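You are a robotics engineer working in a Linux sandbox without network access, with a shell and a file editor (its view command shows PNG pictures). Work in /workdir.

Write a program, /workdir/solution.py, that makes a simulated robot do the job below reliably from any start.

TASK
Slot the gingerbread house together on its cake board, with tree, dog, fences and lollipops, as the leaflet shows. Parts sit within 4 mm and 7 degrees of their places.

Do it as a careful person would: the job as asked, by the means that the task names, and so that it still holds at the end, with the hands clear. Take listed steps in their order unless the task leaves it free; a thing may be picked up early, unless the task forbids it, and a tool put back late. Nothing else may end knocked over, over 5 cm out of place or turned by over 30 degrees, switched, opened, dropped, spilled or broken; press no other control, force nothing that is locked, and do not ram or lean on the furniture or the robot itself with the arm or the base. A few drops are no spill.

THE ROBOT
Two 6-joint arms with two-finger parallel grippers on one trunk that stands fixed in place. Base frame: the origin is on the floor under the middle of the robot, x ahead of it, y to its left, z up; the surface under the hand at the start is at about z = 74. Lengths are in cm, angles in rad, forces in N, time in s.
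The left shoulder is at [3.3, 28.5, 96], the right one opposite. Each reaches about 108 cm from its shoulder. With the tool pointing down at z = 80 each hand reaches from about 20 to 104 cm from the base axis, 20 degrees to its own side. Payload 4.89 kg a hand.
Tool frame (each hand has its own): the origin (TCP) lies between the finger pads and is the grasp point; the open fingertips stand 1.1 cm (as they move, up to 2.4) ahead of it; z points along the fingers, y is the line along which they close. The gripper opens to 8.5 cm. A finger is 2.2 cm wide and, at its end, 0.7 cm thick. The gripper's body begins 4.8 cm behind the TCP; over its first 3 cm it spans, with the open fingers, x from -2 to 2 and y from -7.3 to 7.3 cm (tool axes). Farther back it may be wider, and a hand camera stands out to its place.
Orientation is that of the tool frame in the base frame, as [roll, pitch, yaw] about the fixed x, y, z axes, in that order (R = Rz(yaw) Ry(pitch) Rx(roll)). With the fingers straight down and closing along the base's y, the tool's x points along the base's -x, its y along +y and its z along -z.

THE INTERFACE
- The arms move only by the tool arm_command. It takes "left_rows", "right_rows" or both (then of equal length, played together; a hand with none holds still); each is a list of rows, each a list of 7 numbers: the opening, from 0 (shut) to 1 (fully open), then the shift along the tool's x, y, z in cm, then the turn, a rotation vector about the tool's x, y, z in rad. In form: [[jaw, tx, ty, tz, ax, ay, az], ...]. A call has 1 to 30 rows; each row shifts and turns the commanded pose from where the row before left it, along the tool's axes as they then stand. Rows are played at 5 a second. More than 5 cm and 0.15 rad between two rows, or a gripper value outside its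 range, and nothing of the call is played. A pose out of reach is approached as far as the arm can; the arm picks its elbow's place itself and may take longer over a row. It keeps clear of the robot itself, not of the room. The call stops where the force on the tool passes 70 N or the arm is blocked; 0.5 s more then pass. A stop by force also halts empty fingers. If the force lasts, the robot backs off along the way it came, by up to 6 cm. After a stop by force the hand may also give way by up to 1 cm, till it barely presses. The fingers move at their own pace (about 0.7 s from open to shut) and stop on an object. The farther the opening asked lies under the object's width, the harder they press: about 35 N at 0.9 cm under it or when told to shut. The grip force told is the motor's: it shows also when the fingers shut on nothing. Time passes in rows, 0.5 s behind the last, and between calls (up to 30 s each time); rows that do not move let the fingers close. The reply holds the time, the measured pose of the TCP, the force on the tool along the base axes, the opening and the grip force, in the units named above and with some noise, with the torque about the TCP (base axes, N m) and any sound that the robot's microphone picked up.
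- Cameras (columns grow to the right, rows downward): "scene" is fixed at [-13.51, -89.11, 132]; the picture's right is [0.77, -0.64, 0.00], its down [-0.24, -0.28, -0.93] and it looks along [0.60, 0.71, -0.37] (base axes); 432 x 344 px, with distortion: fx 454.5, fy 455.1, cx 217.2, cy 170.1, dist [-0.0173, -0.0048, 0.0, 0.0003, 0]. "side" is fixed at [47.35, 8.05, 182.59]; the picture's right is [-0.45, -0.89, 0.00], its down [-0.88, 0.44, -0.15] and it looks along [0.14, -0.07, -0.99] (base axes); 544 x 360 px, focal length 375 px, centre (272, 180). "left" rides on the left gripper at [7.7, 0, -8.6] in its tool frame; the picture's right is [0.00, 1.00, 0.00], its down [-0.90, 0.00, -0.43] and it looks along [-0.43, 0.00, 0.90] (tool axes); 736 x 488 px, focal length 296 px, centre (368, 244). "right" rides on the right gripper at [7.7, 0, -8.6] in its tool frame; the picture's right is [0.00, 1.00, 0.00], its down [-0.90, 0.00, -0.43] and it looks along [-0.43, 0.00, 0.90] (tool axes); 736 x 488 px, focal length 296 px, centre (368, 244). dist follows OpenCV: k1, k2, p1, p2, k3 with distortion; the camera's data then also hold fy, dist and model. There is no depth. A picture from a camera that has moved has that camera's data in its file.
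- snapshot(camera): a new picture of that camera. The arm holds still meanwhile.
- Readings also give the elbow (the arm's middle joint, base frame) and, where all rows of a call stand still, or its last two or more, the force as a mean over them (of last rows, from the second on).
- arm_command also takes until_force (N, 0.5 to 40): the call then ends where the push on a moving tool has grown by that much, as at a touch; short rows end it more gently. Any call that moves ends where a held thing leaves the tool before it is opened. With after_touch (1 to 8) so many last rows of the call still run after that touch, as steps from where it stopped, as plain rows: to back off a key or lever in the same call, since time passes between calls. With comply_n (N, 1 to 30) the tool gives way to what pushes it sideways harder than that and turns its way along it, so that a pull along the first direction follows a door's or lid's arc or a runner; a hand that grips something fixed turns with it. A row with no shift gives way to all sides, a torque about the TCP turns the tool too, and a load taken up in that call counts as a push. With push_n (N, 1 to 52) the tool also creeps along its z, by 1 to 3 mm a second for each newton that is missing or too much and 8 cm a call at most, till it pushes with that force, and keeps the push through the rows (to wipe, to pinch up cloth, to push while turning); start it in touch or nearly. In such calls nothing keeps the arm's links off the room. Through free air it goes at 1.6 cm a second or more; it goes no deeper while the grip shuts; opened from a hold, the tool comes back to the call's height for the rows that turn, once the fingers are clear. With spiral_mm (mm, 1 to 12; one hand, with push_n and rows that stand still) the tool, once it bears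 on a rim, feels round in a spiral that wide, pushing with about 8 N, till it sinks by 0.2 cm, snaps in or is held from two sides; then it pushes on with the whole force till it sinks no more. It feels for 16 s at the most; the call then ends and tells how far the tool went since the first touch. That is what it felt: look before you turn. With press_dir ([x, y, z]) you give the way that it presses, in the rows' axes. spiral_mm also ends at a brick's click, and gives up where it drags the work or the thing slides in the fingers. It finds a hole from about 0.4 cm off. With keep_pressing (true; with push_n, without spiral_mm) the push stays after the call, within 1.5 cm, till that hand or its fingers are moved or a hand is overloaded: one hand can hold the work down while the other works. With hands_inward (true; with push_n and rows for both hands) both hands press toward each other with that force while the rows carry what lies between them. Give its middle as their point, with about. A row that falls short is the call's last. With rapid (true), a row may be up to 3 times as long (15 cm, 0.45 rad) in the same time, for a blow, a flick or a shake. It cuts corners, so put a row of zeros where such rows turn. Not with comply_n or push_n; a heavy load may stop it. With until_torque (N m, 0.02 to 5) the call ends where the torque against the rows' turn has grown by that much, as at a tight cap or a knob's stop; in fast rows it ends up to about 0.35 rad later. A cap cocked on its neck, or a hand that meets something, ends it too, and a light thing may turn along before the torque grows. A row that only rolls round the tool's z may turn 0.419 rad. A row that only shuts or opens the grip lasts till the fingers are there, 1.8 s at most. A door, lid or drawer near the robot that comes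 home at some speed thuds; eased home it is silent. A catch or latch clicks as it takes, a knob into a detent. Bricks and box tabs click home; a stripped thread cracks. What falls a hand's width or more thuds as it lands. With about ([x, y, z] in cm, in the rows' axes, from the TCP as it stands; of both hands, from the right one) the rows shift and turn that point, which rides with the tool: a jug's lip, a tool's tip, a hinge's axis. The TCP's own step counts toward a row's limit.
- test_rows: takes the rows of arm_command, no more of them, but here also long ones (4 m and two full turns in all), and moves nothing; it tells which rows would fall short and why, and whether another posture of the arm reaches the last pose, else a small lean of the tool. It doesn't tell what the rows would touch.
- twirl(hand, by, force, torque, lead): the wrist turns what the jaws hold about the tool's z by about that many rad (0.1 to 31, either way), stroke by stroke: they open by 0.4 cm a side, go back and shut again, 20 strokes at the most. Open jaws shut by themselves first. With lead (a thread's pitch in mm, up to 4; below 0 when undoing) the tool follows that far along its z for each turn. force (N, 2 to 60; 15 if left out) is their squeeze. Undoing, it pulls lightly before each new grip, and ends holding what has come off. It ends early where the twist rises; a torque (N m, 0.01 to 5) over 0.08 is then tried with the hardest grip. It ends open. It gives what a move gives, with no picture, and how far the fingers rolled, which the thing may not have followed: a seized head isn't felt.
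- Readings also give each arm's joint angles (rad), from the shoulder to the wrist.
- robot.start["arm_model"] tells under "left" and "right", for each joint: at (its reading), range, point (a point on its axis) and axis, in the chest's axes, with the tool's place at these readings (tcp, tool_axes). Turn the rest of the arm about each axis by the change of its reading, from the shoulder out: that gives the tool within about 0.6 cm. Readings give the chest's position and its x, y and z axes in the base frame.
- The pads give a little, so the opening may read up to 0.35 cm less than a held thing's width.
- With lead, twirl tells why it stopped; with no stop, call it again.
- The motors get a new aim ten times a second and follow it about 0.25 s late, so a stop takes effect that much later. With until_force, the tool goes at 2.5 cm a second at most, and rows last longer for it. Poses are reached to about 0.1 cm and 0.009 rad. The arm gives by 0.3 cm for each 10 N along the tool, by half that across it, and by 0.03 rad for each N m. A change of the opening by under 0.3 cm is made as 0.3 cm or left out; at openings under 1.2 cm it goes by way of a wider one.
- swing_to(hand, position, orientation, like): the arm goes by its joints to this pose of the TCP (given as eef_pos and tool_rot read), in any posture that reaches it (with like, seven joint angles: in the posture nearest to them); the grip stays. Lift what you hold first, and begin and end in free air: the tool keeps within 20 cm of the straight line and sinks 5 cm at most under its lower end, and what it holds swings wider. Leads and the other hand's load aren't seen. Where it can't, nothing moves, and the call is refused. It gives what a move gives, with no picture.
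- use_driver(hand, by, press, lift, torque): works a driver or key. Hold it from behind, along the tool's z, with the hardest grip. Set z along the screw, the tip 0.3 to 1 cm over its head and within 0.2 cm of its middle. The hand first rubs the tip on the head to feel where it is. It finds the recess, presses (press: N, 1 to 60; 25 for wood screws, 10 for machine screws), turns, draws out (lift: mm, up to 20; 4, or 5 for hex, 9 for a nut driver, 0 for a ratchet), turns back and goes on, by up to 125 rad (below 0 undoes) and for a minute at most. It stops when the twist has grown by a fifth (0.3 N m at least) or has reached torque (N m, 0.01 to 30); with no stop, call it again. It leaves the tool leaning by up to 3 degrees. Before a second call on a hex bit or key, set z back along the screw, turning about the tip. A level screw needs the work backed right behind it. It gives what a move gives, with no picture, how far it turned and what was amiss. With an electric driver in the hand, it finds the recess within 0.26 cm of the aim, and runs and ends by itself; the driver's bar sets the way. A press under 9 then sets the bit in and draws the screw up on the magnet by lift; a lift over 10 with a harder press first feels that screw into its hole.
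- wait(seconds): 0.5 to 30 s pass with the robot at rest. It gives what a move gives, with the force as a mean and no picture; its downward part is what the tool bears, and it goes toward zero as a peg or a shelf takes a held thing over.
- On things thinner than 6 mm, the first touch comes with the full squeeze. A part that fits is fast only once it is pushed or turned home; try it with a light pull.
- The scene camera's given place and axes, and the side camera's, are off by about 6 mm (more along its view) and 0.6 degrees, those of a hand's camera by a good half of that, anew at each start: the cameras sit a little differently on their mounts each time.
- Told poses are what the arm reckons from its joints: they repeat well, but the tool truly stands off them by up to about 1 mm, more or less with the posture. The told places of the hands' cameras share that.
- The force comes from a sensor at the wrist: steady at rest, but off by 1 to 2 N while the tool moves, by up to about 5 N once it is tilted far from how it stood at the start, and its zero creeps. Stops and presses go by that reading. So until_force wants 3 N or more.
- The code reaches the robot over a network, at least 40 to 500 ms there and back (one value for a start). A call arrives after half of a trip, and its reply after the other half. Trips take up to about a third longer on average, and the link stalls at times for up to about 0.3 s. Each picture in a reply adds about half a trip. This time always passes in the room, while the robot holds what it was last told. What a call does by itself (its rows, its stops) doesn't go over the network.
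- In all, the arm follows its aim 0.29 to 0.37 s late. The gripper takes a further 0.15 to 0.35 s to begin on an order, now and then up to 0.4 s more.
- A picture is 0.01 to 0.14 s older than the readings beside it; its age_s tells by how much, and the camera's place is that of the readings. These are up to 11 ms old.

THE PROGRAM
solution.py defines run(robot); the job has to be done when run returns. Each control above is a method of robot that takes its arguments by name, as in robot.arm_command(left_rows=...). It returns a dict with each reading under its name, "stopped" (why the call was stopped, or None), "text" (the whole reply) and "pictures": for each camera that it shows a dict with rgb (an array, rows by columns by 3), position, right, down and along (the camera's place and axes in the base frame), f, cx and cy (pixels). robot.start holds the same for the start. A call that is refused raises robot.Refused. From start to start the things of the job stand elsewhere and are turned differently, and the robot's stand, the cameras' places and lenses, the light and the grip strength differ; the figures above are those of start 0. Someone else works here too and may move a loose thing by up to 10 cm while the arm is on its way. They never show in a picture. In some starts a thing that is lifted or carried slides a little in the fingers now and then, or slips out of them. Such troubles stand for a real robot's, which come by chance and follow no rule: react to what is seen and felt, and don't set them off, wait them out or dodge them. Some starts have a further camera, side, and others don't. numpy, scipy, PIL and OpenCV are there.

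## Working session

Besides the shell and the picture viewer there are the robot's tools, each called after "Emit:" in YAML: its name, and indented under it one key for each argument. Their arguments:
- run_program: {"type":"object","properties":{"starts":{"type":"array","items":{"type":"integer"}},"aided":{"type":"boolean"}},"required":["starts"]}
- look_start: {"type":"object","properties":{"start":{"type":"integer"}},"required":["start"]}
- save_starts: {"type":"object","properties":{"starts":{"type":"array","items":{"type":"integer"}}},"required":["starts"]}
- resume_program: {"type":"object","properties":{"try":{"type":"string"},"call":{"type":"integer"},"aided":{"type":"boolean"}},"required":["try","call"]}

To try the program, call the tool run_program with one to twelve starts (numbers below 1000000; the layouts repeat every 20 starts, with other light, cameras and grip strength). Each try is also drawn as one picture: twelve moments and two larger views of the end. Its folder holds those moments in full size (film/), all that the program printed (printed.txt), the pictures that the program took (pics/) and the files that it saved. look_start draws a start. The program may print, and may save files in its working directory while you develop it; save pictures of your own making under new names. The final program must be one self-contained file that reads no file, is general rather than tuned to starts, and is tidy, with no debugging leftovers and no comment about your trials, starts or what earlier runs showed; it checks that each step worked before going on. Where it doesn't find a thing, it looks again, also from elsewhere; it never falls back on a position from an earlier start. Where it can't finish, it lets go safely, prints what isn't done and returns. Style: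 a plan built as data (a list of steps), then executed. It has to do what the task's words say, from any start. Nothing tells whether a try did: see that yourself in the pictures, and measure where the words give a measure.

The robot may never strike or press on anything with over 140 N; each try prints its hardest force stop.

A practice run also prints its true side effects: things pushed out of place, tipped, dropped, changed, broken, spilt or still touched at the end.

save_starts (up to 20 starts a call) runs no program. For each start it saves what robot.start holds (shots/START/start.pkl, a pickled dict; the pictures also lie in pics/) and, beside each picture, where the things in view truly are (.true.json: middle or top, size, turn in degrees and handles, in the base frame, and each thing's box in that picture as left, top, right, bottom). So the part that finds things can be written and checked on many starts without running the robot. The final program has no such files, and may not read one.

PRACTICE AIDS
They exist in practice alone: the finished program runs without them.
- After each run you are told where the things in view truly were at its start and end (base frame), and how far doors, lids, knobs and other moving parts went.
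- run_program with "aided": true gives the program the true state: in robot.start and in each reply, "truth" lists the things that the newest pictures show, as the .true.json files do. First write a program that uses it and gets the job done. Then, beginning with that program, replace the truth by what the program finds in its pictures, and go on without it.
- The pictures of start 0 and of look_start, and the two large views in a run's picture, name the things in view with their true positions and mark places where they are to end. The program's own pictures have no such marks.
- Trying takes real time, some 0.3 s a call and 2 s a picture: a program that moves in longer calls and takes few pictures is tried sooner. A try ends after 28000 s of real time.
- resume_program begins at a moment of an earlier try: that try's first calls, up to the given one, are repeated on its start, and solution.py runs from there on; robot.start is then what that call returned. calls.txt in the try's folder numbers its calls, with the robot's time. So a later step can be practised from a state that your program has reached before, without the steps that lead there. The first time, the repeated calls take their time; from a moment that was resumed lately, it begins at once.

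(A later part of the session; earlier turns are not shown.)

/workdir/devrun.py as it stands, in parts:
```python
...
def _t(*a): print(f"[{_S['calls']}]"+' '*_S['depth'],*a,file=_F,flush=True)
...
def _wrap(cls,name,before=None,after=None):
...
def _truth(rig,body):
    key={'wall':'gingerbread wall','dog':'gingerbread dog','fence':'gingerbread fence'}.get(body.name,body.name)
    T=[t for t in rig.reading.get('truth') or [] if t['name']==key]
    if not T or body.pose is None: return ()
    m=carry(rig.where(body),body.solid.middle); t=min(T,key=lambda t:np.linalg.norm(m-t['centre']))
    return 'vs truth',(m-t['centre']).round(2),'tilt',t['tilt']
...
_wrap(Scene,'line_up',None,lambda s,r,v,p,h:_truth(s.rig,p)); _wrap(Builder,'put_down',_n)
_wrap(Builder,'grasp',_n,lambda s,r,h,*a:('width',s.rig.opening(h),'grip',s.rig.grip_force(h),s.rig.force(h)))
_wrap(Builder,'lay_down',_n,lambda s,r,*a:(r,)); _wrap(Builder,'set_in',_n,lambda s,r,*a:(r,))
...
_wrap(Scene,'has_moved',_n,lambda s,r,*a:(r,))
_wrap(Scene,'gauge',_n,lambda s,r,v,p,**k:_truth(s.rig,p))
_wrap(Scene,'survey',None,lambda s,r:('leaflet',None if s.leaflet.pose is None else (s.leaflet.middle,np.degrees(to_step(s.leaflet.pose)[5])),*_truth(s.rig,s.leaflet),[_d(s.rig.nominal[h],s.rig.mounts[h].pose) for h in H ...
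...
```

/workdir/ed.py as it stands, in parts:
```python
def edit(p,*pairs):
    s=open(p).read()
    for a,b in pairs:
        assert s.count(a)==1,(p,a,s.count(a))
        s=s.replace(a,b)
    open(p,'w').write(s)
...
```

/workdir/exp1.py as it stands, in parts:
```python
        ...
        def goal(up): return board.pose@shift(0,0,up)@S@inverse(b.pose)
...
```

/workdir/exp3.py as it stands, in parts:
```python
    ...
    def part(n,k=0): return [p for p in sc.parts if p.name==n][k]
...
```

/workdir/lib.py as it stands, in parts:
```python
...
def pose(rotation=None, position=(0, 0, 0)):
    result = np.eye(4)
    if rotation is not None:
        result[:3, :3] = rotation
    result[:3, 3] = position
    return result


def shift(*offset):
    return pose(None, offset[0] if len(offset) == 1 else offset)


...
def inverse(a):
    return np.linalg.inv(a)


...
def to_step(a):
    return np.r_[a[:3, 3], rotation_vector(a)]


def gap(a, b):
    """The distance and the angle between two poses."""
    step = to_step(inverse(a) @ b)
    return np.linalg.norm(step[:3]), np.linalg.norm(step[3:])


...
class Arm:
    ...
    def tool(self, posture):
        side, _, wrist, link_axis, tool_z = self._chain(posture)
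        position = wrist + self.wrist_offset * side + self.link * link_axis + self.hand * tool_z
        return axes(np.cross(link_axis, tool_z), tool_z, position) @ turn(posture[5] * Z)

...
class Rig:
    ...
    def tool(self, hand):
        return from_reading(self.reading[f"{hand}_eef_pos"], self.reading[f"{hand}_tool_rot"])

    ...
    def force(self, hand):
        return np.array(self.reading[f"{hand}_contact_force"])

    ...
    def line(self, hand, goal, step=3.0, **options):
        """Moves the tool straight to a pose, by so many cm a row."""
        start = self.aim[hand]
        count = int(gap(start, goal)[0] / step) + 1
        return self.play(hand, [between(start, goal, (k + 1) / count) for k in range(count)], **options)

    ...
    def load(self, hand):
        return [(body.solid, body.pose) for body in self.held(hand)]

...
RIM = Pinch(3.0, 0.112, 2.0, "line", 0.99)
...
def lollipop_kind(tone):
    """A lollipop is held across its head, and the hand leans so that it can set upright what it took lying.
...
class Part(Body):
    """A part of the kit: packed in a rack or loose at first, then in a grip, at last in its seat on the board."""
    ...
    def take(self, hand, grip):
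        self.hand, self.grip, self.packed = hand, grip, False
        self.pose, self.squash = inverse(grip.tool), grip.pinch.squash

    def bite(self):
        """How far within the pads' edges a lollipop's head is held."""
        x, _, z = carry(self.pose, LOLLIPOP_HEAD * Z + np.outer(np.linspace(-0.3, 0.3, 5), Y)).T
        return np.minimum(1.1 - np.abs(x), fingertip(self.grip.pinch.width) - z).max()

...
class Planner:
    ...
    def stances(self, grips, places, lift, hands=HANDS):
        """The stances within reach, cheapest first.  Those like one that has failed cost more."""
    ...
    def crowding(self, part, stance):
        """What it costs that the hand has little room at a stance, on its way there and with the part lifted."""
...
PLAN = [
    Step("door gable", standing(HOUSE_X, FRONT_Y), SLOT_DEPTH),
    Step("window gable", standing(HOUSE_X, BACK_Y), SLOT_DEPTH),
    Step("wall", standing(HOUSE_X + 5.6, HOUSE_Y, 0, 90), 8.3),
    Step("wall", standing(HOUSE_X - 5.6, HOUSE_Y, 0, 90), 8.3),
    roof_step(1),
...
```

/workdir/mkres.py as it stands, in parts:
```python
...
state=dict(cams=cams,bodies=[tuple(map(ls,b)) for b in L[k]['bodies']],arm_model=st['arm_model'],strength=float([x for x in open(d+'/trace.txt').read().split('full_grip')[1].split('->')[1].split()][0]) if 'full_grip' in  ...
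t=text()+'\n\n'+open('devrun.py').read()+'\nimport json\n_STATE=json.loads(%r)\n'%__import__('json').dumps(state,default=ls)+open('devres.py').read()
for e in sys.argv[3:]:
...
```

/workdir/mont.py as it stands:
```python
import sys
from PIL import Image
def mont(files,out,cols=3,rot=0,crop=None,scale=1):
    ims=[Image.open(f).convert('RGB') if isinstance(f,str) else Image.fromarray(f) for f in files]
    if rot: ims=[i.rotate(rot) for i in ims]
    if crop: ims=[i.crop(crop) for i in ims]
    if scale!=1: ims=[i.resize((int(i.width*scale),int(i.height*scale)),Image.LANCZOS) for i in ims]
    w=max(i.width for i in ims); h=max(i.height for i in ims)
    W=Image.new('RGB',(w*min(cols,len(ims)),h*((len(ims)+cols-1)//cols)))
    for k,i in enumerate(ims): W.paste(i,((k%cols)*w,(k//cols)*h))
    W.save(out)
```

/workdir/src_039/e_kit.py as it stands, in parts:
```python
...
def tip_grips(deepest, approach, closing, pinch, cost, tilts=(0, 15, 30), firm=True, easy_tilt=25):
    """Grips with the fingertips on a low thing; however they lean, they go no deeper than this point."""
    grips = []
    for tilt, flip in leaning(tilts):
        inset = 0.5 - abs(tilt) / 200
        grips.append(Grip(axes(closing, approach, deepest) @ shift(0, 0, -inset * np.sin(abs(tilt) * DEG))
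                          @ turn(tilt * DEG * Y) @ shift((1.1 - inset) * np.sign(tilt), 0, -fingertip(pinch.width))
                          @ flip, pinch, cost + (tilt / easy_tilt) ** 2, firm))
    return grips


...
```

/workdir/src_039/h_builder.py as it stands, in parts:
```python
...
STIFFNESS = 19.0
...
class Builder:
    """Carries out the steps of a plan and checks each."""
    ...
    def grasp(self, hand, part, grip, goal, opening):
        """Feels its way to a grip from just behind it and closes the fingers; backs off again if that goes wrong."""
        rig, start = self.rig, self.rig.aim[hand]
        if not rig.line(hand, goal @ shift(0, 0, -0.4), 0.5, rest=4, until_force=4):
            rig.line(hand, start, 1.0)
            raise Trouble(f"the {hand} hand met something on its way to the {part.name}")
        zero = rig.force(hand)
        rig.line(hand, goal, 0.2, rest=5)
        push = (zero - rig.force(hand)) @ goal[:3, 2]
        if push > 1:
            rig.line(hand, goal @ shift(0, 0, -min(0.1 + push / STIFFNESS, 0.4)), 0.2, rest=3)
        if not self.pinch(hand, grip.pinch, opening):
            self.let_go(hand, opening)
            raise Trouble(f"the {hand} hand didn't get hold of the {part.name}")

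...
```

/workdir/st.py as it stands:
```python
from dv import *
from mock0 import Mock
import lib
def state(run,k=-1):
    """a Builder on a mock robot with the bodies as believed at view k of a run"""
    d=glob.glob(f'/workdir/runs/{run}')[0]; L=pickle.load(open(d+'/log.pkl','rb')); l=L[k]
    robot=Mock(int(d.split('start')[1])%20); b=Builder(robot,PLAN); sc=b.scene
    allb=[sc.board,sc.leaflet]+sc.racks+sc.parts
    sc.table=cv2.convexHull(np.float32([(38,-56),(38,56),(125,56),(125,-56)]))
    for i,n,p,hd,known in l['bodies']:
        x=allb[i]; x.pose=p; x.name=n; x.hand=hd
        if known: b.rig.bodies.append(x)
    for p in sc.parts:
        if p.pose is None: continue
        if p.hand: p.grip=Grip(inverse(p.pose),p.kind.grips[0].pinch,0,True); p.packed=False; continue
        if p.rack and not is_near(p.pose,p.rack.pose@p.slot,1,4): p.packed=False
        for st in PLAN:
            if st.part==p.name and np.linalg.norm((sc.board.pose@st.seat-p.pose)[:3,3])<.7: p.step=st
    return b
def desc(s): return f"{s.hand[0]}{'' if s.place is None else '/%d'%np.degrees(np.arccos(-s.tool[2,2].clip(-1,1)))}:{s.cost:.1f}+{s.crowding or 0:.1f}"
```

Emit:
run_program:
  starts: [40,41,43,45,46,47]
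  aided: true

```text
start 40: the program ran to its end; ended at 2131 s after 853 calls; force stops 0; side effects: none; picture: runs/039_start40/film.png
truly, at the start (base frame, cm): cake board middle [63.7, 10.2, 75.3], turned 9.0 degrees; window gable middle [82.9, 36.2, 81.1], turned -101.0 degrees; door gable middle [78.0, 37.1, 81.1], turned -101.0 degrees; gingerbread wall middle [68.2, 39.0, 78.0], turned -101.0 degrees; gingerbread wall middle [73.1, 38.1, 78.0], turned -101.0 degrees; roof panel middle [50.4, 34.9, 75.3], turned -167.0 degrees; roof panel middle [51.8, -26.2, 75.3], turned 152.0 degrees; peppermint stick middle [69.6, -31.0, 74.7], turned -101.0 degrees; forked tree half middle [74.5, -16.6, 78.7], turned -90.0 degrees; pointed tree half middle [74.5, -24.4, 79.2], turned -90.0 degrees; gingerbread dog middle [70.5, -20.3, 77.8], turned -90.0 degrees; gingerbread fence middle [66.5, -16.6, 76.7], turned -90.0 degrees; gingerbread fence middle [66.5, -24.4, 76.7], turned -90.0 degrees; red lollipop middle [86.7, -20.6, 74.5], turned 9.0 degrees; yellow lollipop middle [73.9, -8.4, 75.0], turned 42.0 degrees; biscuit rack middle [75.5, 37.6, 75.0], turned -101.0 degrees
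truly, at the end (base frame, cm): cake board middle [63.7, 10.1, 75.3], turned 9.0 degrees; window gable middle [68.6, 17.8, 81.8], turned -171.0 degrees; door gable middle [69.9, 9.9, 81.8], turned -171.0 degrees; gingerbread wall middle [63.6, 13.0, 80.1], turned 99.0 degrees; gingerbread wall middle [74.7, 14.8, 80.1], turned 99.0 degrees; roof panel middle [73.6, 14.6, 86.9], turned -171.0 degrees; roof panel middle [64.9, 13.1, 86.9], turned -171.0 degrees; peppermint stick middle [69.2, 13.9, 89.3], turned -171.0 degrees; forked tree half middle [52.5, 13.6, 79.4], turned -171.0 degrees; pointed tree half middle [52.5, 13.6, 81.3], turned -82.0 degrees; gingerbread dog middle [56.5, 6.7, 78.6], turned 9.0 degrees; gingerbread fence middle [60.1, 1.2, 77.5], turned 9.0 degrees; gingerbread fence middle [53.4, 0.1, 77.5], turned -171.0 degrees; red lollipop middle [66.5, 2.6, 78.9], turned -170.0 degrees; yellow lollipop middle [75.5, 4.2, 78.9], turned 9.0 degrees
yellow lollipop: no grip had room to take the yellow lollipop to its seat
The gingerbread house is finished.

start 41: the program ran to its end; ended at 3183 s after 1142 calls; force stops 0; side effects: none; picture: runs/039_start41/film.png
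truly, at the start (base frame, cm): cake board middle [63.6, 2.0, 75.3], turned -84.0 degrees; window gable middle [75.5, 30.3, 81.1], turned -99.0 degrees; door gable middle [70.6, 31.0, 81.1], turned -99.0 degrees; gingerbread wall middle [60.7, 32.5, 78.0], turned -99.0 degrees; gingerbread wall middle [65.6, 31.7, 78.0], turned -99.0 degrees; roof panel middle [47.3, 36.5, 75.3], turned 54.0 degrees; roof panel middle [43.2, -25.8, 75.3], turned -179.0 degrees; peppermint stick middle [63.6, -29.2, 76.6], turned 8.0 degrees; forked tree half middle [75.0, -23.8, 78.7], turned -82.0 degrees; pointed tree half middle [76.0, -31.5, 79.2], turned -82.0 degrees; gingerbread dog middle [71.5, -28.0, 77.8], turned -82.0 degrees; gingerbread fence middle [67.0, -24.8, 76.7], turned -82.0 degrees; gingerbread fence middle [68.1, -32.6, 76.7], turned -82.0 degrees; red lollipop middle [53.3, -37.0, 74.5], turned 25.0 degrees; yellow lollipop middle [79.8, -8.8, 74.5], turned -172.0 degrees; biscuit rack middle [71.5, -28.2, 75.0], turned -82.0 degrees
truly, at the end (base frame, cm): cake board middle [63.6, 2.0, 75.3], turned -84.0 degrees; window gable middle [71.0, -3.2, 81.8], turned 96.0 degrees; door gable middle [63.1, -4.0, 81.8], turned 96.0 degrees; gingerbread wall middle [66.5, 1.9, 80.1], turned -174.0 degrees; gingerbread wall middle [67.6, -9.1, 80.1], turned -174.0 degrees; roof panel middle [66.6, 0.7, 86.9], turned 96.0 degrees; roof panel middle [67.5, -8.0, 86.9], turned 96.0 degrees; peppermint stick middle [66.9, -3.6, 89.3], turned 96.0 degrees; forked tree half middle [67.8, 13.0, 79.4], turned 96.0 degrees; pointed tree half middle [72.1, -27.3, 76.3], turned -62.0 degrees; gingerbread dog middle [60.7, 9.5, 78.6], turned -84.0 degrees; gingerbread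 fence middle [54.3, 13.0, 77.5], turned 96.0 degrees; gingerbread fence middle [55.0, 6.2, 77.5], turned 97.0 degrees; red lollipop middle [55.8, -0.3, 78.9], turned 96.0 degrees; yellow lollipop middle [56.9, -9.1, 78.9], turned 96.0 degrees
injected drop wall
wall: the left hand didn't get there: the held thing left the tool
the wall has left the fingers
injected drop roof panel
roof panel: the left hand didn't get there: the held thing left the tool
the roof panel has left the fingers
injected drop peppermint stick
peppermint stick: the right hand didn't get there: the held thing left the tool
the peppermint stick has left the fingers
injected drop pointed tree half
pointed tree half: the right hand didn't get there: the held thing left the tool
the pointed tree half has left the fingers
pointed tree half: no grip had room to take the pointed tree half to its seat
pointed tree half: no grip had room to take the pointed tree half to its seat
pointed tree half: no grip had room to take the pointed tree half to its seat
pointed tree half: no grip had room to take the pointed tree half to its seat
pointed tree half: no grip had room to take the pointed tree half to its seat
pointed tree half: no grip had room to take the pointed tree half to its seat
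pointed tree half: no grip had room to take the pointed tree half to its seat
pointed tree half: no grip had room to take the pointed tree half to its seat
pointed tree half: no grip had room to take the pointed tree half to its seat
pointed tree half: no grip had room to take the pointed tree half to its seat
pointed tree half: no grip had room to take the pointed tree half to its seat
pointed tree half: no grip had room to take the pointed tree half to its seat
pointed tree half: no grip had room to take the pointed tree half to its seat
pointed tree half: no grip had room to take the pointed tree half to its seat
pointed tree half: no grip had room to take the pointed tree half to its seat
GIVEN UP the pointed tree half can't be set in
injected drop fence
fence: the right hand didn't get there: the held thing left the tool
the fence has left the fingers
fence: no grip had room to take the fence to its seat
fence: no grip had room to take the fence to its seat
The gingerbread house is finished.

start 43: the program ran to its end; ended at 5530 s after 1673 calls; force stops 0; side effects: none; picture: runs/039_start43/film.png
truly, at the start (base frame, cm): cake board middle [61.8, 4.3, 75.3], turned -93.0 degrees; window gable middle [78.2, 34.6, 81.1], turned -94.0 degrees; door gable middle [73.2, 34.9, 81.1], turned -94.0 degrees; gingerbread wall middle [63.2, 35.6, 78.0], turned -94.0 degrees; gingerbread wall middle [68.2, 35.2, 78.0], turned -94.0 degrees; roof panel middle [50.8, 34.5, 75.3], turned 34.0 degrees; roof panel middle [51.6, -34.1, 75.3], turned -20.0 degrees; peppermint stick middle [69.5, -37.6, 74.7], turned 103.0 degrees; forked tree half middle [75.9, -21.3, 78.7], turned -92.0 degrees; pointed tree half middle [75.6, -29.1, 79.2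], turned -92.0 degrees; gingerbread dog middle [71.8, -24.8, 77.8], turned -92.0 degrees; gingerbread fence middle [67.9, -21.0, 76.7], turned -92.0 degrees; gingerbread fence middle [67.6, -28.8, 76.7], turned -92.0 degrees; red lollipop middle [82.9, 3.1, 74.5], turned -58.0 degrees; yellow lollipop middle [85.8, -9.3, 74.5], turned 1.0 degrees; biscuit rack middle [71.7, -25.0, 75.0], turned -92.0 degrees
truly, at the end (base frame, cm): cake board middle [61.8, 4.3, 75.3], turned -93.0 degrees; window gable middle [68.3, -2.1, 81.8], turned 87.0 degrees; door gable middle [60.3, -1.7, 81.8], turned -93.0 degrees; gingerbread wall middle [64.6, 3.7, 80.1], turned 177.0 degrees; gingerbread wall middle [64.0, -7.5, 80.1], turned 177.0 degrees; roof panel middle [64.5, 2.5, 86.9], turned 87.0 degrees; roof panel middle [64.1, -6.3, 86.9], turned -93.0 degrees; peppermint stick middle [64.4, -1.9, 89.3], turned 87.0 degrees; forked tree half middle [67.5, 14.5, 79.4], turned -93.0 degrees; pointed tree half middle [67.6, 14.4, 81.3], turned -3.0 degrees; gingerbread dog middle [60.0, 12.0, 78.6], turned -92.0 degrees; gingerbread fence middle [53.9, 9.7, 77.5], turned -93.0 degrees; gingerbread fence middle [54.2, 16.5, 77.5], turned -92.0 degrees; red lollipop middle [53.9, 3.1, 78.9], turned 88.0 degrees; yellow lollipop middle [62.9, -45.1, 74.5], turned 89.0 degrees
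injected drop door gable
door gable: the left hand didn't get there: the held thing left the tool
injected drop pointed tree half
pointed tree half: the right hand didn't get there: the held thing left the tool
the pointed tree half has left the fingers
injected drop red lollipop
red lollipop: the right hand didn't get there: the held thing left the tool
the red lollipop has left the fingers
red lollipop: the red lollipop has missed its hole
red lollipop: the red lollipop has missed its hole
red lollipop: the red lollipop has missed its hole
red lollipop: the red lollipop isn't where it was
yellow lollipop: the yellow lollipop isn't where it was
GIVEN UP the yellow lollipop can't be set in
The gingerbread house is finished.

start 45: the program ran to its end; ended at 2666 s after 1000 calls; force stops 0; side effects: none; picture: runs/039_start45/film.png
truly, at the start (base frame, cm): cake board middle [63.6, 2.4, 75.3], turned 176.0 degrees; window gable middle [77.7, 27.3, 81.1], turned -91.0 degrees; door gable middle [72.7, 27.4, 81.1], turned -91.0 degrees; gingerbread wall middle [62.7, 27.5, 78.0], turned -91.0 degrees; gingerbread wall middle [67.7, 27.4, 78.0], turned -91.0 degrees; roof panel middle [47.8, 26.7, 75.3], turned -58.0 degrees; roof panel middle [44.6, -32.8, 75.3], turned -156.0 degrees; peppermint stick middle [79.6, -21.8, 74.7], turned -5.0 degrees; forked tree half middle [69.5, -21.6, 78.7], turned -90.0 degrees; pointed tree half middle [69.5, -29.4, 79.2], turned -90.0 degrees; gingerbread dog middle [65.5, -25.3, 77.8], turned -90.0 degrees; gingerbread fence middle [61.5, -21.6, 76.7], turned -90.0 degrees; gingerbread fence middle [61.5, -29.4, 76.7], turned -90.0 degrees; red lollipop middle [44.6, -16.0, 74.5], turned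 9.0 degrees; yellow lollipop middle [54.2, -29.5, 74.5], turned -14.0 degrees; biscuit rack middle [70.2, 27.4, 75.0], turned -91.0 degrees
truly, at the end (base frame, cm): cake board middle [63.6, 2.4, 75.3], turned 176.0 degrees; window gable middle [57.1, -3.8, 81.8], turned -4.0 degrees; door gable middle [57.7, 4.1, 81.8], turned -4.0 degrees; gingerbread wall middle [63.0, -0.4, 80.1], turned 86.0 degrees; gingerbread wall middle [51.9, 0.5, 80.1], turned -94.0 degrees; roof panel middle [61.8, -0.3, 86.9], turned -4.0 degrees; roof panel middle [53.0, 0.4, 86.9], turned 176.0 degrees; peppermint stick middle [57.4, 0.1, 89.3], turned -4.0 degrees; forked tree half middle [73.6, -3.5, 79.4], turned 176.0 degrees; pointed tree half middle [73.7, -3.6, 81.3], turned 85.0 degrees; gingerbread dog middle [71.4, 4.0, 78.6], turned 176.0 degrees; gingerbread fence middle [69.2, 10.2, 77.5], turned -5.0 degrees; gingerbread fence middle [76.0, 9.7, 77.5], turned 176.0 degrees; red lollipop middle [62.7, 10.4, 78.9], turned -5.0 degrees; yellow lollipop middle [53.8, 11.0, 78.9], turned -4.0 degrees
injected drop wall
wall: the left hand didn't get there: the held thing left the tool
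the wall has left the fingers
injected drop roof panel
roof panel: the right hand didn't get there: the held thing left the tool
the roof panel has left the fingers
injected drop yellow lollipop
yellow lollipop: the right hand didn't get there: the held thing left the tool
the yellow lollipop has left the fingers
The gingerbread house is finished.

start 46: the program ran to its end; ended at 2944 s after 1001 calls; force stops 0; side effects: none; picture: runs/039_start46/film.png
truly, at the start (base frame, cm): cake board middle [71.3, 9.6, 75.3], turned 173.0 degrees; window gable middle [88.4, 37.3, 81.1], turned -92.0 degrees; door gable middle [83.4, 37.5, 81.1], turned -92.0 degrees; gingerbread wall middle [73.4, 37.8, 78.0], turned -92.0 degrees; gingerbread wall middle [78.4, 37.7, 78.0], turned -92.0 degrees; roof panel middle [63.8, 39.6, 75.3], turned 6.0 degrees; roof panel middle [53.9, -17.6, 75.3], turned 166.0 degrees; peppermint stick middle [91.0, -18.7, 74.7], turned 47.0 degrees; forked tree half middle [78.1, -19.4, 78.7], turned -92.0 degrees; pointed tree half middle [77.8, -27.2, 79.2], turned -92.0 degrees; gingerbread dog middle [74.0, -23.0, 77.8], turned -92.0 degrees; gingerbread fence middle [70.1, -19.1, 76.7], turned -92.0 degrees; gingerbread fence middle [69.8, -26.9, 76.7], turned -92.0 degrees; red lollipop middle [69.7, -9.4, 74.5], turned 59.0 degrees; yellow lollipop middle [87.0, -8.2, 74.5], turned -92.0 degrees; biscuit rack middle [74.0, -23.2, 75.0], turned -92.0 degrees
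truly, at the end (base frame, cm): cake board middle [71.3, 9.6, 75.3], turned 173.0 degrees; window gable middle [64.6, 3.7, 81.8], turned 172.0 degrees; door gable middle [65.6, 11.6, 81.8], turned 172.0 degrees; gingerbread wall middle [59.5, 8.4, 80.1], turned -98.0 degrees; gingerbread wall middle [70.6, 6.9, 80.1], turned 82.0 degrees; roof panel middle [60.7, 8.3, 86.9], turned 172.0 degrees; roof panel middle [55.1, -14.1, 75.3], turned 154.0 degrees; peppermint stick middle [91.0, -18.7, 74.7], turned 47.0 degrees; forked tree half middle [81.0, 3.1, 79.4], turned 173.0 degrees; pointed tree half middle [81.1, 3.0, 81.3], turned -97.0 degrees; gingerbread dog middle [79.2, 10.8, 78.6], turned 173.0 degrees; gingerbread fence middle [84.1, 16.2, 77.5], turned -8.0 degrees; gingerbread fence middle [77.3, 17.1, 77.4], turned -7.0 degrees; red lollipop middle [70.8, 17.6, 78.9], turned -8.0 degrees; yellow lollipop middle [62.0, 18.8, 78.9], turned -8.0 degrees
injected drop wall
wall: the left hand didn't get there: the held thing left the tool
the wall has left the fingers
injected drop roof panel
roof panel: the right hand didn't get there: the held thing left the tool
the roof panel has left the fingers
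roof panel: no grip had room to take the roof panel to its seat
roof panel: no grip had room to take the roof panel to its seat
roof panel: no grip had room to take the roof panel to its seat
roof panel: no grip had room to take the roof panel to its seat
roof panel: no grip had room to take the roof panel to its seat
roof panel: no grip had room to take the roof panel to its seat
roof panel: no grip had room to take the roof panel to its seat
roof panel: no grip had room to take the roof panel to its seat
roof panel: no grip had room to take the roof panel to its seat
roof panel: no grip had room to take the roof panel to its seat
roof panel: no grip had room to take the roof panel to its seat
roof panel: no grip had room to take the roof panel to its seat
roof panel: no grip had room to take the roof panel to its seat
roof panel: no grip had room to take the roof panel to its seat
roof panel: no grip had room to take the roof panel to its seat
roof panel: no grip had room to take the roof panel to its seat
GIVEN UP the roof panel can't be set in
injected drop fence
fence: the right hand didn't get there: the held thing left the tool
the fence has left the fingers
The gingerbread house is finished.

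start 47: the program ran to its end; ended at 2452 s after 902 calls; force stops 0; side effects: none; picture: runs/039_start47/film.png
truly, at the start (base frame, cm): cake board middle [75.5, 6.7, 75.3], turned -89.0 degrees; window gable middle [89.6, 41.4, 81.1], turned -74.0 degrees; door gable middle [84.8, 40.0, 81.1], turned -74.0 degrees; gingerbread wall middle [75.1, 37.3, 78.0], turned -74.0 degrees; gingerbread wall middle [79.9, 38.7, 78.0], turned -74.0 degrees; roof panel middle [58.7, 39.7, 75.3], turned -126.0 degrees; roof panel middle [56.5, -17.5, 75.3], turned -105.0 degrees; peppermint stick middle [62.6, -30.1, 74.7], turned -3.0 degrees; forked tree half middle [79.5, -16.6, 78.7], turned -90.0 degrees; pointed tree half middle [79.5, -24.4, 79.2], turned -90.0 degrees; gingerbread dog middle [75.5, -20.3, 77.8], turned -90.0 degrees; gingerbread fence middle [71.5, -16.6, 76.7], turned -90.0 degrees; gingerbread fence middle [71.5, -24.4, 76.7], turned -90.0 degrees; red lollipop middle [92.4, -29.6, 74.5], turned -132.0 degrees; yellow lollipop middle [94.0, -17.6, 74.5], turned 111.0 degrees; biscuit rack middle [75.5, -20.5, 75.0], turned -90.0 degrees
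truly, at the end (base frame, cm): cake board middle [75.5, 6.7, 75.3], turned -89.0 degrees; window gable middle [82.4, 0.8, 81.8], turned -89.0 degrees; door gable middle [74.5, 0.7, 81.8], turned -89.0 degrees; gingerbread wall middle [78.4, 6.3, 80.1], turned -179.0 degrees; gingerbread wall middle [78.5, -4.9, 80.1], turned 1.0 degrees; roof panel middle [78.3, 5.1, 86.9], turned -89.0 degrees; roof panel middle [78.5, -3.7, 86.9], turned -89.0 degrees; peppermint stick middle [78.4, 0.7, 89.3], turned -89.0 degrees; forked tree half middle [80.6, 17.2, 79.4], turned 91.0 degrees; pointed tree half middle [80.7, 17.2, 81.3], turned -179.0 degrees; gingerbread dog middle [73.2, 14.3, 78.5], turned -90.0 degrees; gingerbread fence middle [67.2, 11.5, 77.5], turned -89.0 degrees; gingerbread fence middle [67.1, 18.4, 77.5], turned -89.0 degrees; red lollipop middle [67.8, 4.9, 78.9], turned 91.0 degrees; yellow lollipop middle [67.9, -3.9, 78.9], turned 91.0 degrees
injected drop wall
wall: the left hand didn't get there: the held thing left the tool
the wall has left the fingers
red lollipop: the red lollipop isn't where it was
The gingerbread house is finished.
```

```bash
cd /workdir; show(){ n=$(grep -n "carry_out $2" runs/$1/trace.txt | head -1 | cut -d: -f1); tail -n +$n runs/$1/trace.txt | grep -E "$4" | cut -c1-170 | head -$3; }; show 039_start43 yellow 110 'chain|TROUBLE|set_in|lay_down|hand_over|GIVEN|-> \[ ?[0-9]+\.[0-9]* +-?[0-9]+\.[0-9]* +[0-9][0-9]|^\[[0-9]+\]   -> (True|False)$'
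```

```text
[1028]   -> [85.8  -9.19 74.5 ] vs truth [-0.    0.11 -0.  ] tilt 90
[1028]  chain  r/53:w3.0:2.7+1.9 r/36:w3.0:1.4+0.0 cpu 4.7
[1032]   -> True
[1057]   -> [88.69 -4.5  74.5 ] vs truth [-0.01  0.1  -0.  ] tilt 90
[1057]  chain  r/53:w3.0:2.7+1.9 r/36:w3.0:1.4+0.0 cpu 4.5
[1059]   -> False
[1066]  chain  r:w3.0:0.0+0.0 r/36:w3.0:1.4+0.0 cpu 0.2
[1066]  set_in yellow lollipop
[1081]   -> False
[1081]  chain  r:w3.0:0.0+0.0 r/54:w3.0:2.1+0.8 r/54:w3.0:2.1+1.9 r/36:w3.0:1.4+0.0 cpu 6.1
[1081]  lay_down yellow lollipop
[1095]   -> True
[1100]   -> [ 62.94 -44.98  74.5 ] vs truth [ 0.04  0.02 -0.  ] tilt 90
[1100]  chain  r/53:w3.0:2.1+1.9 r/36:w3.0:1.4+0.0 cpu 3.6
[1104]   -> False
[1111]  chain  r:w3.0:0.0+0.0 r/36:w3.0:1.4+0.0 cpu 0.2
[1111]  set_in yellow lollipop
[1122]   -> False
[1122]  chain  r:w3.0:0.0+0.0 r/53:w3.0:2.1+1.0 r/54:w3.0:2.1+1.9 r/36:w3.0:1.4+0.0 cpu 5.5
[1122]  lay_down yellow lollipop
[1135]   -> True
[1139]   -> [ 63.01 -45.    74.5 ] vs truth [ 0.11  0.   -0.  ] tilt 90
[1139]  chain  r/54:w3.0:2.1+1.9 r/36:w3.0:1.4+0.0 cpu 3.5
[1141]   -> False
[1147]  chain  r:w3.0:0.0+0.0 r/36:w3.0:1.4+0.0 cpu 0.2
[1147]  set_in yellow lollipop
[1158]   -> False
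[1158]  chain  r:w3.0:0.0+0.0 r/54:w3.0:2.1+0.7 r/54:w3.0:2.1+1.9 r/36:w3.0:1.4+0.0 cpu 5.6
[1158]  lay_down yellow lollipop
[1174]   -> True
[1178]   -> [ 63.09 -45.04  74.5 ] vs truth [ 0.09  0.06 -0.  ] tilt 90
[1178]  chain  r/53:w3.0:2.1+1.9 r/36:w3.0:1.4+0.0 cpu 3.8
[1180]   -> False
[1185]  chain  r:w3.0:0.0+0.0 r/36:w3.0:1.4+0.0 cpu 0.2
[1185]  set_in yellow lollipop
[1197]   -> False
[1197]  chain  r:w3.0:0.0+0.0 r/53:w3.0:2.1+1.0 r/54:w3.0:2.1+1.9 r/36:w3.0:1.4+0.0 cpu 5.1
[1197]  lay_down yellow lollipop
[1211]   -> True
[1215]   -> [ 62.99 -45.01  74.5 ] vs truth [ 0.09 -0.01  0.  ] tilt 90
[1215]  chain  r/53:w3.0:2.1+1.9 r/36:w3.0:1.4+0.0 cpu 3.8
[1219]   -> False
[1230]  chain  r:w3.0:0.0+0.0 r/36:w3.0:1.4+0.0 cpu 0.2
[1230]  set_in yellow lollipop
[1241]   -> False
[1241]  chain  r:w3.0:0.0+0.0 r/53:w3.0:2.1+0.3 r/54:w3.0:2.1+1.9 r/36:w3.0:1.4+0.0 cpu 5.6
[1241]  lay_down yellow lollipop
[1253]   -> True
[1259]   -> [ 62.99 -45.    74.5 ] vs truth [-0.01 -0.   -0.  ] tilt 90
[1259]  chain  r/53:w3.0:2.1+1.9 r/36:w3.0:1.4+0.0 cpu 3.6
[1261]   -> False
[1268]  chain  r:w3.0:0.0+0.0 r/36:w3.0:1.4+0.0 cpu 0.2
[1268]  set_in yellow lollipop
[1282]   -> False
[1282]  chain  r:w3.0:0.0+0.0 r/54:w3.0:2.1+0.5 r/54:w3.0:2.1+1.9 r/36:w3.0:1.4+0.0 cpu 5.5
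[1282]  lay_down yellow lollipop
[1296]   -> True
[1301]   -> [ 63.05 -45.08  74.5 ] vs truth [ 0.05  0.02 -0.  ] tilt 90
[1301]  chain  r/53:w3.0:2.1+1.9 r/36:w3.0:1.4+0.0 cpu 3.1
[1303]   -> False
[1312]  chain  r:w3.0:0.0+0.0 r/36:w3.0:1.4+0.0 cpu 0.2
[1312]  set_in yellow lollipop
[1327]   -> False
[1327]  chain  r:w3.0:0.0+0.0 r/54:w3.0:2.1+1.0 r/54:w3.0:2.1+1.9 r/36:w3.0:1.4+0.0 cpu 6.1
[1327]  lay_down yellow lollipop
[1343]   -> True
[1347]   -> [ 62.97 -45.04  74.5 ] vs truth [ 0.07  0.06 -0.  ] tilt 90
[1347]  chain  r/54:w3.0:2.1+1.9 r/36:w3.0:1.4+0.0 cpu 3.1
[1349]   -> False
[1359]  chain  r:w3.0:0.0+0.0 r/36:w3.0:1.4+0.0 cpu 0.2
[1359]  set_in yellow lollipop
[1370]   -> False
[1370]  chain  r:w3.0:0.0+0.0 r/53:w3.0:2.1+0.6 r/54:w3.0:2.1+1.9 r/36:w3.0:1.4+0.0 cpu 5.5
[1370]  lay_down yellow lollipop
[1384]   -> True
[1389]   -> [ 62.97 -44.98  74.5 ] vs truth [-0.03  0.02 -0.  ] tilt 90
[1389]  chain  r/53:w3.0:2.1+1.9 r/36:w3.0:1.4+0.0 cpu 3.4
[1392]   -> False
[1397]  chain  r:w3.0:0.0+0.0 r/36:w3.0:1.4+0.0 cpu 0.2
[1397]  set_in yellow lollipop
[1409]   -> False
[1409]  chain  r:w3.0:0.0+0.0 r/53:w3.0:2.1+0.8 r/54:w3.0:2.1+1.9 r/36:w3.0:1.4+0.0 cpu 5.6
[1409]  lay_down yellow lollipop
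[1423]   -> True
[1427]   -> [ 63.02 -44.98  74.5 ] vs truth [0.02 0.02 0.  ] tilt 90
[1427]  chain  r/53:w3.0:2.1+1.9 r/36:w3.0:1.4+0.0 cpu 3.5
[1431]   -> False
[1436]  chain  r:w3.0:0.0+0.0 r/36:w3.0:1.4+0.0 cpu 0.2
[1436]  set_in yellow lollipop
[1448]   -> False
[1448]  chain  r:w3.0:0.0+0.0 r/54:w3.0:2.1+1.1 r/54:w3.0:2.1+1.9 r/36:w3.0:1.4+0.0 cpu 6.1
[1448]  lay_down yellow lollipop
[1464]   -> True
[1469]   -> [ 63.03 -44.97  74.5 ] vs truth [ 0.03  0.03 -0.  ] tilt 90
[1469]  chain  r/53:w3.0:2.1+1.9 r/36:w3.0:1.4+0.0 cpu 3.3
[1472]   -> False
[1476]  chain  r:w3.0:0.0+0.0 r/36:w3.0:1.4+0.0 cpu 0.2
[1476]  set_in yellow lollipop
[1488]   -> False
[1488]  chain  r:w3.0:0.0+0.0 r/54:w3.0:2.1+1.2 r/54:w3.0:2.1+1.9 r/36:w3.0:1.4+0.0 cpu 6.0
[1488]  lay_down yellow lollipop
[1502]   -> True
[1507]   -> [ 63.05 -44.97  74.5 ] vs truth [ 0.05  0.03 -0.  ] tilt 90
[1507]  chain  r/53:w3.0:2.1+1.9 r/36:w3.0:1.4+0.0 cpu 3.3
[1510]   -> False
[1514]  chain  r:w3.0:0.0+0.0 r/36:w3.0:1.4+0.0 cpu 0.2
[1514]  set_in yellow lollipop
[1528]   -> False
[1528]  chain  r:w3.0:0.0+0.0 r/54:w3.0:2.1+0.8 r/54:w3.0:2.1+1.9 r/36:w3.0:1.4+0.0 cpu 5.3
[1528]  lay_down yellow lollipop
```

```bash
cd /workdir; for r in 039_start41 039_start46 039_start43 039_start45 039_start47; do echo == $r; grep -n 'DROP' runs/$r/trace.txt | while IFS=: read n rest; do echo "$rest" | cut -c1-100; tail -n +$n runs/$r/trace.txt | grep -E 'chain|find_part|-> \[ ?[0-9]+\.[0-9]* +-?[0-9]+\.[0-9]* +[0-9][0-9]' | grep -v find_part | head -2 | cut -c1-150; done; done
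```

```text
== 039_start41
[181]   DROP wall share 0.53 [70.21 18.67 98.34]
[198]   -> [67.07 21.21 76.56] vs truth [ 0.07 -0.09 -0.24] tilt 93
[198]  chain  r/12:w7.0:2.5+1.8 l:w0.7:2.5+0.0 r/0:w0.7:0.0+0.0 cpu 6.8
[441]   DROP roof panel share 0.26 [50.9  33.46 81.55]
[464]   -> [50.67 33.44 76.23] vs truth [-0.03  0.04 -0.07] tilt 8
[464]  chain  r/7:w2.0:0.2+0.0 r/35:w2.0:0.6+0.0 cpu 0.2
[509]   DROP peppermint stick share 0.00 [ 63.6  -29.27  79.24]
[531]   -> [ 63.6  -29.24  76.68] vs truth [ 0.   -0.04  0.08] tilt 2
[531]  chain  l/15:w1.4:0.5+1.3 l/15:w1.4:0.5+1.6 cpu 6.8
[637]   DROP pointed tree half share 0.37 [ 77.01 -24.68  99.02]
[671]   -> [ 73.49 -26.07  79.53] vs truth [-0.01  0.03  0.13] tilt 46
[671]  chain  cpu 6.1
[794]   DROP fence share 0.37 [ 67.29 -22.7   96.24]
[815]   -> [ 68.62 -19.06  75.72] vs truth [ 0.12 -0.06 -0.08] tilt 114
[815]  chain  cpu 5.5
== 039_start46
[172]   DROP wall share 0.22 [73.25 36.95 97.44]
[193]   -> [69.27 37.47 75.88] vs truth [ 0.07 -0.03 -0.12] tilt 103
[193]  chain  l/18:w7.0:2.2+1.9 r:w0.7:2.5+0.0 l/0:w0.7:0.2+0.0 cpu 4.0
[399]   DROP roof panel share 0.78 [59.29  0.51 92.66]
[407]   -> [63.82 39.76 75.29] vs truth [ 0.12  0.06 -0.01] tilt 0
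[407]  chain  l/0:w2.0:0.1+0.0 l/35:w2.0:0.7+0.0 cpu 0.1
[721]   DROP fence share 1.00 [77.56 17.34 84.24]
[742]   -> [77.39 15.09 76.96] vs truth [0.09 0.19 0.06] tilt 90
[742]  chain  r/15:w5.6:2.1+1.9 l/0:w0.7:0.0+0.4 cpu 5.1
== 039_start43
[71]   DROP door gable share 0.00 [73.21 34.86 83.41]
[81]  chain  l:w0.7:0.0+0.0 l/0:w0.7:0.2+0.0 cpu 0.1
[121]   -> [78.3  34.6  81.02] vs truth [ 0.1  -0.   -0.08] tilt 0
[493]   DROP pointed tree half share 0.00 [ 75.65 -29.04  81.71]
[514]   -> [ 75.63 -28.77  79.16] vs truth [ 0.03  0.03 -0.04] tilt 0
[514]  chain  r/1:w0.7:0.2+0.0 r/0:w0.7:0.4+1.8 cpu 1.2
[756]   DROP red lollipop share 0.12 [83.05  3.29 82.94]
[776]   -> [84.06  4.3  74.5 ] vs truth [ 0.06 -0.1  -0.  ] tilt 90
[776]  chain  r/35:w3.0:2.0+1.9 r/63:w3.0:4.5+0.0 cpu 8.9
== 039_start45
[246]   DROP wall share 0.00 [62.61 27.44 80.48]
[264]   -> [62.65 27.47 77.96] vs truth [ 0.05 -0.03 -0.04] tilt 0
[264]  chain  l/0:w0.7:0.2+0.0 l/0:w0.7:0.2+0.0 cpu 0.2
[388]   DROP roof panel share 0.65 [59.3  10.94 91.88]
[408]   -> [57.31 11.8  77.9 ] vs truth [ 0.01 -0.    0.  ] tilt 0
[408]  chain  r/0:w2.0:0.4+0.2 r/35:w2.0:1.0+0.0 cpu 0.2
[890]   DROP yellow lollipop share 0.46 [ 54.76 -36.17  79.99]
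[912]   -> [ 57.51 -35.69  74.5 ] vs truth [-0.09  0.01  0.  ] tilt 90
[912]  chain  r/0:w3.0:1.1+1.9 r/0:w3.0:1.0+1.9 l/36:w3.0:0.9+1.9 l/54:w3.0:2.2+0.0 cpu 17.8
== 039_start47
[242]   DROP wall share 0.21 [76.77 33.57 83.73]
[262]   -> [76.78 33.62 79.45] vs truth [ 0.08  0.12 -0.05] tilt 0
[262]  chain  l/0:w0.7:0.1+0.0 l/0:w0.7:0.7+0.0 cpu 0.2
```

```bash
cd /workdir; awk -F'[][]' '$2>=1100 && $2<=1160' runs/039_start43/trace.txt | grep -E 'grasp|seq|pinch|gauge|fit \[[0-9, ]*\] yellow.*|vs truth|sighted' | cut -c1-170 | head -50; cat > t38.py <<'E'
from st import *
np.set_printoptions(precision=2,suppress=True,linewidth=200)
r='039_start43'; L=pickle.load(open(f'runs/{r}/log.pkl','rb'))
for c in (1081,1122,1158,1197,1241):
    k=min(i for i,l in enumerate(L) if l['call']>c)
    b=state(r,k); p=b.scene.parts[12]; p.grip=replace(p.grip,pinch=RIM)
    g=min(p.kind.grips,key=lambda g:np.dot(gap(g.tool,p.grip.tool),(1,3)))
    print(c,p.hand,'bite %.2f'%p.bite(),'nominal',to_step(inverse(g.tool)@p.grip.tool)*[1,1,1,57,57,57])
    for grip in (g,p.grip):
        seats=[b.scene.board.pose@PLAN[-1].seat@t for t in p.kind.alike]
        S=b.planner.stances([grip],seats,2.4*Z,[p.hand]); print('   ',[(desc(s),b.planner.crowding(p,s)) for s in S])
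E
python3 t38.py
```

```text
[1100]   fit [252, 253] yellow lollipop 125/154=0.81 [-0.02 -0.01 -0.04][0.4 0. 3.3]
[1100]   fit [252, 253] yellow lollipop 128/154=0.83 [ 0. 0. -0.][0. 0.1 0. ]
[1100]   fit [252, 253] yellow lollipop 112/160=0.70 [ 0.03 0.07 -0.13][ 1. -0.6 -6. ]
[1100]   fit [252, 253] yellow lollipop 129/154=0.84 [-0.03 0.  0.07][0. 0.4 0. ]
[1100]   fit [252, 253] yellow lollipop 117/161=0.73 [-0.04 0.  -0.07][ 0.3 0.3 24.8]
[1100]   fit [252, 253] yellow lollipop 128/154=0.83 [0.01 0.  0.03][ 0. -0.1 0. ]
[1100]   fit [252, 253] yellow lollipop 89/148=0.60 [-0.01 0.05 0.01][ 0.1 -3.7 4.5]
[1100]   -> [ 62.94 -44.98  74.5 ] vs truth [ 0.04  0.02 -0.  ] tilt 90
[1104]   fit [254] yellow lollipop 70/82=0.85 [ 0.06 0.11 -0.1 ][ 0.6 -0.3 -0.2]
[1104]  sighted
[1104]   fit [254] yellow lollipop 70/82=0.85 [ 0.05 0.  -0.03][ 0. -0.2 0. ]
[1104]  grasp yellow lollipop right
[1109]   seq 2.89>3.01/0.8 2.89>2.95/1.9
[1109]   pinch True tries 2 err before [-0.02 0.06 0.01][ 0.1 0.1 -0.3] moved [-0. 0. -0.][-0. 0. 0.] dF [-0.2  0.5  0.2]
[1111]  fit [255] yellow lollipop 76/82=0.93 [-0.02 0.15 -0.04][-0.1 0.4 -0.2]
[1122]   gauge yellow lollipop
[1122]    fit [256, 257, 258, 259] yellow lollipop 124/153=0.81 [-0.02 0.23 -0.1 ][-0.1 0.4 -0.3]
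[1122]    -> vs truth [ 0.11 -0.08 -0.04] tilt 1
[1130]   gauge yellow lollipop
[1130]    fit [260, 261, 262] yellow lollipop 160/209=0.77 [ 0.  -0.29 0.16][-0.2 0.  0. ]
[1130]    -> vs truth [ 0.14  0.   -0.01] tilt 90
[1139]   fit [263, 264] yellow lollipop 139/155=0.90 [-0.04 0.04 0.03][-0.2 0.5 2.4]
[1139]   fit [263, 264] yellow lollipop 137/155=0.88 [-0.01 0.  -0.01][-0.  0.1 0. ]
[1139]   fit [263, 264] yellow lollipop 132/162=0.81 [ 0.07 0.2 -0.08][ 2.1 -0.4 -9.9]
[1139]   fit [263, 264] yellow lollipop 138/155=0.89 [-0.04 0.  0.08][0. 0.4 0. ]
[1139]   fit [263, 264] yellow lollipop 136/162=0.84 [-0.07 0.06 -0.01][ 0.  0.7 25.8]
[1139]   fit [263, 264] yellow lollipop 139/155=0.90 [-0.01 0.  0.02][-0. 0. 0.]
[1139]   fit [263, 264] yellow lollipop 96/148=0.65 [-0.  0.04 0.06][ 0.6 -0.5 -3.9]
[1139]   -> [ 63.01 -45.    74.5 ] vs truth [ 0.11  0.   -0.  ] tilt 90
[1141]   fit [265] yellow lollipop 70/82=0.85 [ 0.07 0.11 -0.11][ 0.7 -0.1 0.2]
[1141]  sighted
[1141]   fit [265] yellow lollipop 68/82=0.83 [ 0.07 0.  -0.05][ 0. -0.2 0. ]
[1141]  grasp yellow lollipop right
[1146]   seq 2.89>2.95/1.0 2.89>2.95/2.4
[1146]   pinch True tries 2 err before [-0.02 0.01 0.01][0.2 0.1 0. ] moved [0. 0. 0.][ 0. -0. -0.] dF [-0.3 -0.2  0.3]
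[1158]   gauge yellow lollipop
[1158]    fit [266, 267, 268, 269] yellow lollipop 109/151=0.72 [-0.02 0.32 -0.14][ 0.2 0.4 -0.3]
[1158]    -> vs truth [ 0.19 -0.09 -0.08] tilt 1
1081 right bite -0.02 nominal [ 0.13  0.02 -0.3  -0.2   0.15 -0.19]
    [('r/36:1.4+0.0', 0.0), ('r/35:2.1+0.0', inf)]
    [('r/35:0.6+0.0', 0.0), ('r/35:1.3+0.0', inf)]
1122 right bite 0.07 nominal [ 0.14  0.03 -0.22  0.2  -0.06 -0.48]
    [('r/36:1.4+0.0', 0.0), ('r/35:2.1+0.0', inf)]
    [('r/36:0.6+0.0', 0.0), ('r/35:1.3+0.0', inf)]
1158 right bite -0.01 nominal [ 0.15  0.03 -0.3   0.19  0.22 -0.47]
    [('r/36:1.4+0.0', 0.0), ('r/35:2.1+0.0', inf)]
    [('r/35:0.6+0.0', 0.0), ('r/35:1.3+0.0', inf)]
1197 right bite 0.02 nominal [ 0.1   0.05 -0.26  0.99 -0.04 -1.16]
    [('r/36:1.4+0.0', 0.0), ('r/35:2.1+0.0', inf)]
    [('r/36:0.6+0.0', 0.0), ('r/35:1.3+0.0', inf)]
1241 right bite -0.23 nominal [ 0.15  0.03 -0.51  0.49 -0.64 -0.55]
    [('r/36:1.4+0.0', 0.0), ('r/35:2.1+0.0', inf)]
    [('r/36:0.7+0.0', 0.0), ('r/36:1.3+0.0', inf)]
```

```bash
cd /workdir; cat > t39.py <<'E'
from dv import *
import re,sys
K=lollipop_kind('red'); P=Part(K.solid,None,'l',None,K)
seen={}
for g in K.grips:
    P.take('left',g); lean=round(np.degrees(np.arccos(min(abs(g.tool[1,2]),1)))); seen.setdefault((lean,g.firm),set()).add(round(P.bite(),2))
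print({k:(min(v),max(v)) for k,v in sorted(seen.items())})
for d in sorted(glob.glob('runs/030*')+glob.glob('runs/03[89]*')):
    L=pickle.load(open(d+'/log.pkl','rb')); T=open(d+'/trace.txt').read().split('\n'); out=[]
    for i,l in enumerate(T):
        m=re.match(r'\[(\d+)\] +set_in (\w+ lollipop)',l)
        if not m: continue
        j=next(j for j in range(i+1,len(T)) if re.match(r'\[\d+\]   (->|TROUBLE)',T[j])); res='ok' if 'True' in T[j] else 'regrip' if 'False' in T[j] else 'MISS'
        g=next((j2 for j2 in range(i,j) if 'gauge' in T[j2]),None)
        if g is None: continue
        c=int(T[g][1:].split(']')[0]); v=next(x for x in L if x['call']>c); b=[b for b in v['bodies'] if b[3]]
        if not b: continue
        q=b[0][2]; gr=min(K.grips,key=lambda g:np.dot(gap(g.tool,inverse(q)),(1,3))); P.take('left',gr); P.pose=q
        out.append(f"{round(np.degrees(np.arccos(min(abs(gr.tool[1,2]),1))))}:{P.bite():.2f}:{res}")
    print(d[5:],*out)
E
python3 t39.py
```

```text
{(0, False): (np.float64(0.22), np.float64(0.55)), (0, True): (np.float64(0.67), np.float64(0.67)), (25, True): (np.float64(0.46), np.float64(0.46)), (36, True): (np.float64(0.39), np.float64(0.39)), (45, True): (np.float64(0.34), np.float64(0.34)), (50, True): (np.float64(0.9), np.float64(0.9)), (54, True): (np.float64(0.28), np.float64(0.28)), (70, True): (np.float64(0.89), np.float64(0.89)), (90, True): (np.float64(0.85), np.float64(0.85))}
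030_start0 36:0.29:ok 36:0.36:ok
030_start11 45:0.35:ok 45:0.32:ok
030_start14 36:0.52:ok 90:0.77:ok 45:0.49:ok
030_start16 54:0.19:ok 36:0.31:ok 90:0.90:ok
030_start17 36:0.30:ok 45:0.27:MISS 45:0.45:ok
030_start18 25:0.36:ok 25:0.31:ok
030_start5 36:0.30:ok 36:0.35:ok
030_start9 36:0.32:ok 36:0.47:MISS
038_start22 36:0.27:ok 36:0.28:ok
038_start24 36:0.41:ok 36:0.36:MISS 36:0.39:MISS 36:0.23:ok
038_start28 36:0.27:ok 36:0.39:ok
038_start30 25:0.50:ok 70:0.82:ok 36:0.44:ok 90:0.85:ok
038_start32 36:0.36:ok 36:0.49:ok
038_start33 36:0.34:ok 45:0.41:ok
038_start35 45:0.30:regrip 45:0.32:ok 54:0.18:regrip 45:0.31:ok
038_start39 45:0.37:ok 45:0.38:ok
039_start40 36:0.33:ok 36:0.42:ok
039_start41 45:0.30:ok 36:0.28:ok
039_start43 36:0.38:MISS 36:0.42:MISS 36:0.46:MISS 25:0.09:regrip 45:0.17:regrip 36:0.30:ok 54:-0.02:regrip 54:0.07:regrip 54:-0.01:regrip 54:0.02:regrip 54:-0.23:regrip 54:-0.05:regrip 54:0.04:regrip 54:-0.01:regrip 54:0.07:regrip 54:0.03:regrip 54:0.09:regrip 54:0.11:regrip 54:0.07:regrip 54:0.06:regrip 54:0.09:regrip
039_start45 36:0.25:ok 36:0.38:ok
039_start46 36:0.42:ok 25:0.48:ok
039_start47 36:0.39:ok 45:0.12:regrip 45:0.33:ok
```

```bash
cd /workdir; python3 - <<'E'
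from ed import *
edit('src/e_kit.py',
('''        inset = 0.5 - abs(tilt) / 200
''','''        inset = 0.5 - abs(tilt) / (90 if pinch is RIM else 200)
'''))
edit('src/h_builder.py',
('''            rig.line(hand, goal @ shift(0, 0, -min(0.1 + push / STIFFNESS, 0.4)), 0.2, rest=3)
''','''            away = -goal[:3, 2] * (1 if part.hand else Z)
            rig.line(hand, shift(min(0.1 + push / STIFFNESS, 0.4) * away) @ goal, 0.2, rest=3)
'''))
edit('devrun.py',('''_wrap(Builder,'grasp',_n,''','''_oldgrasp=Builder.grasp
def _grasp(s,hand,part,grip,goal,opening):
    rig=s.rig; line=rig.line; notes=[]
    def spy(h,*a,**k):
        r=line(h,*a,**k); notes.append(f"{(rig.tool(h)-goal)[:3,3].round(2)}F{rig.force(h)}".replace('  ',' ')); return r
    rig.line=spy
    try: return _oldgrasp(s,hand,part,grip,goal,opening)
    finally: del rig.line; _t('approach',*notes)
Builder.grasp=_grasp
_wrap(Builder,'grasp',_n,'''),
('''lambda s,r,v,p,**k:_truth(s.rig,p))''','''lambda s,r,v,p,**k:(*_truth(s.rig,p),*(('bite %.2f'%p.bite(),) if p.kind.slight else ())))'''))
E
python3 build.py; python3 t39.py | head -1; python3 mkres.py 039_start43 1095 +
```

```text
{(0, False): (np.float64(0.22), np.float64(0.55)), (0, True): (np.float64(0.67), np.float64(0.67)), (25, True): (np.float64(0.47), np.float64(0.47)), (36, True): (np.float64(0.46), np.float64(0.46)), (45, True): (np.float64(0.47), np.float64(0.47)), (50, True): (np.float64(0.9), np.float64(0.9)), (54, True): (np.float64(0.44), np.float64(0.44)), (70, True): (np.float64(0.89), np.float64(0.89)), (90, True): (np.float64(0.85), np.float64(0.85))}
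view 252 call 1097 []
```

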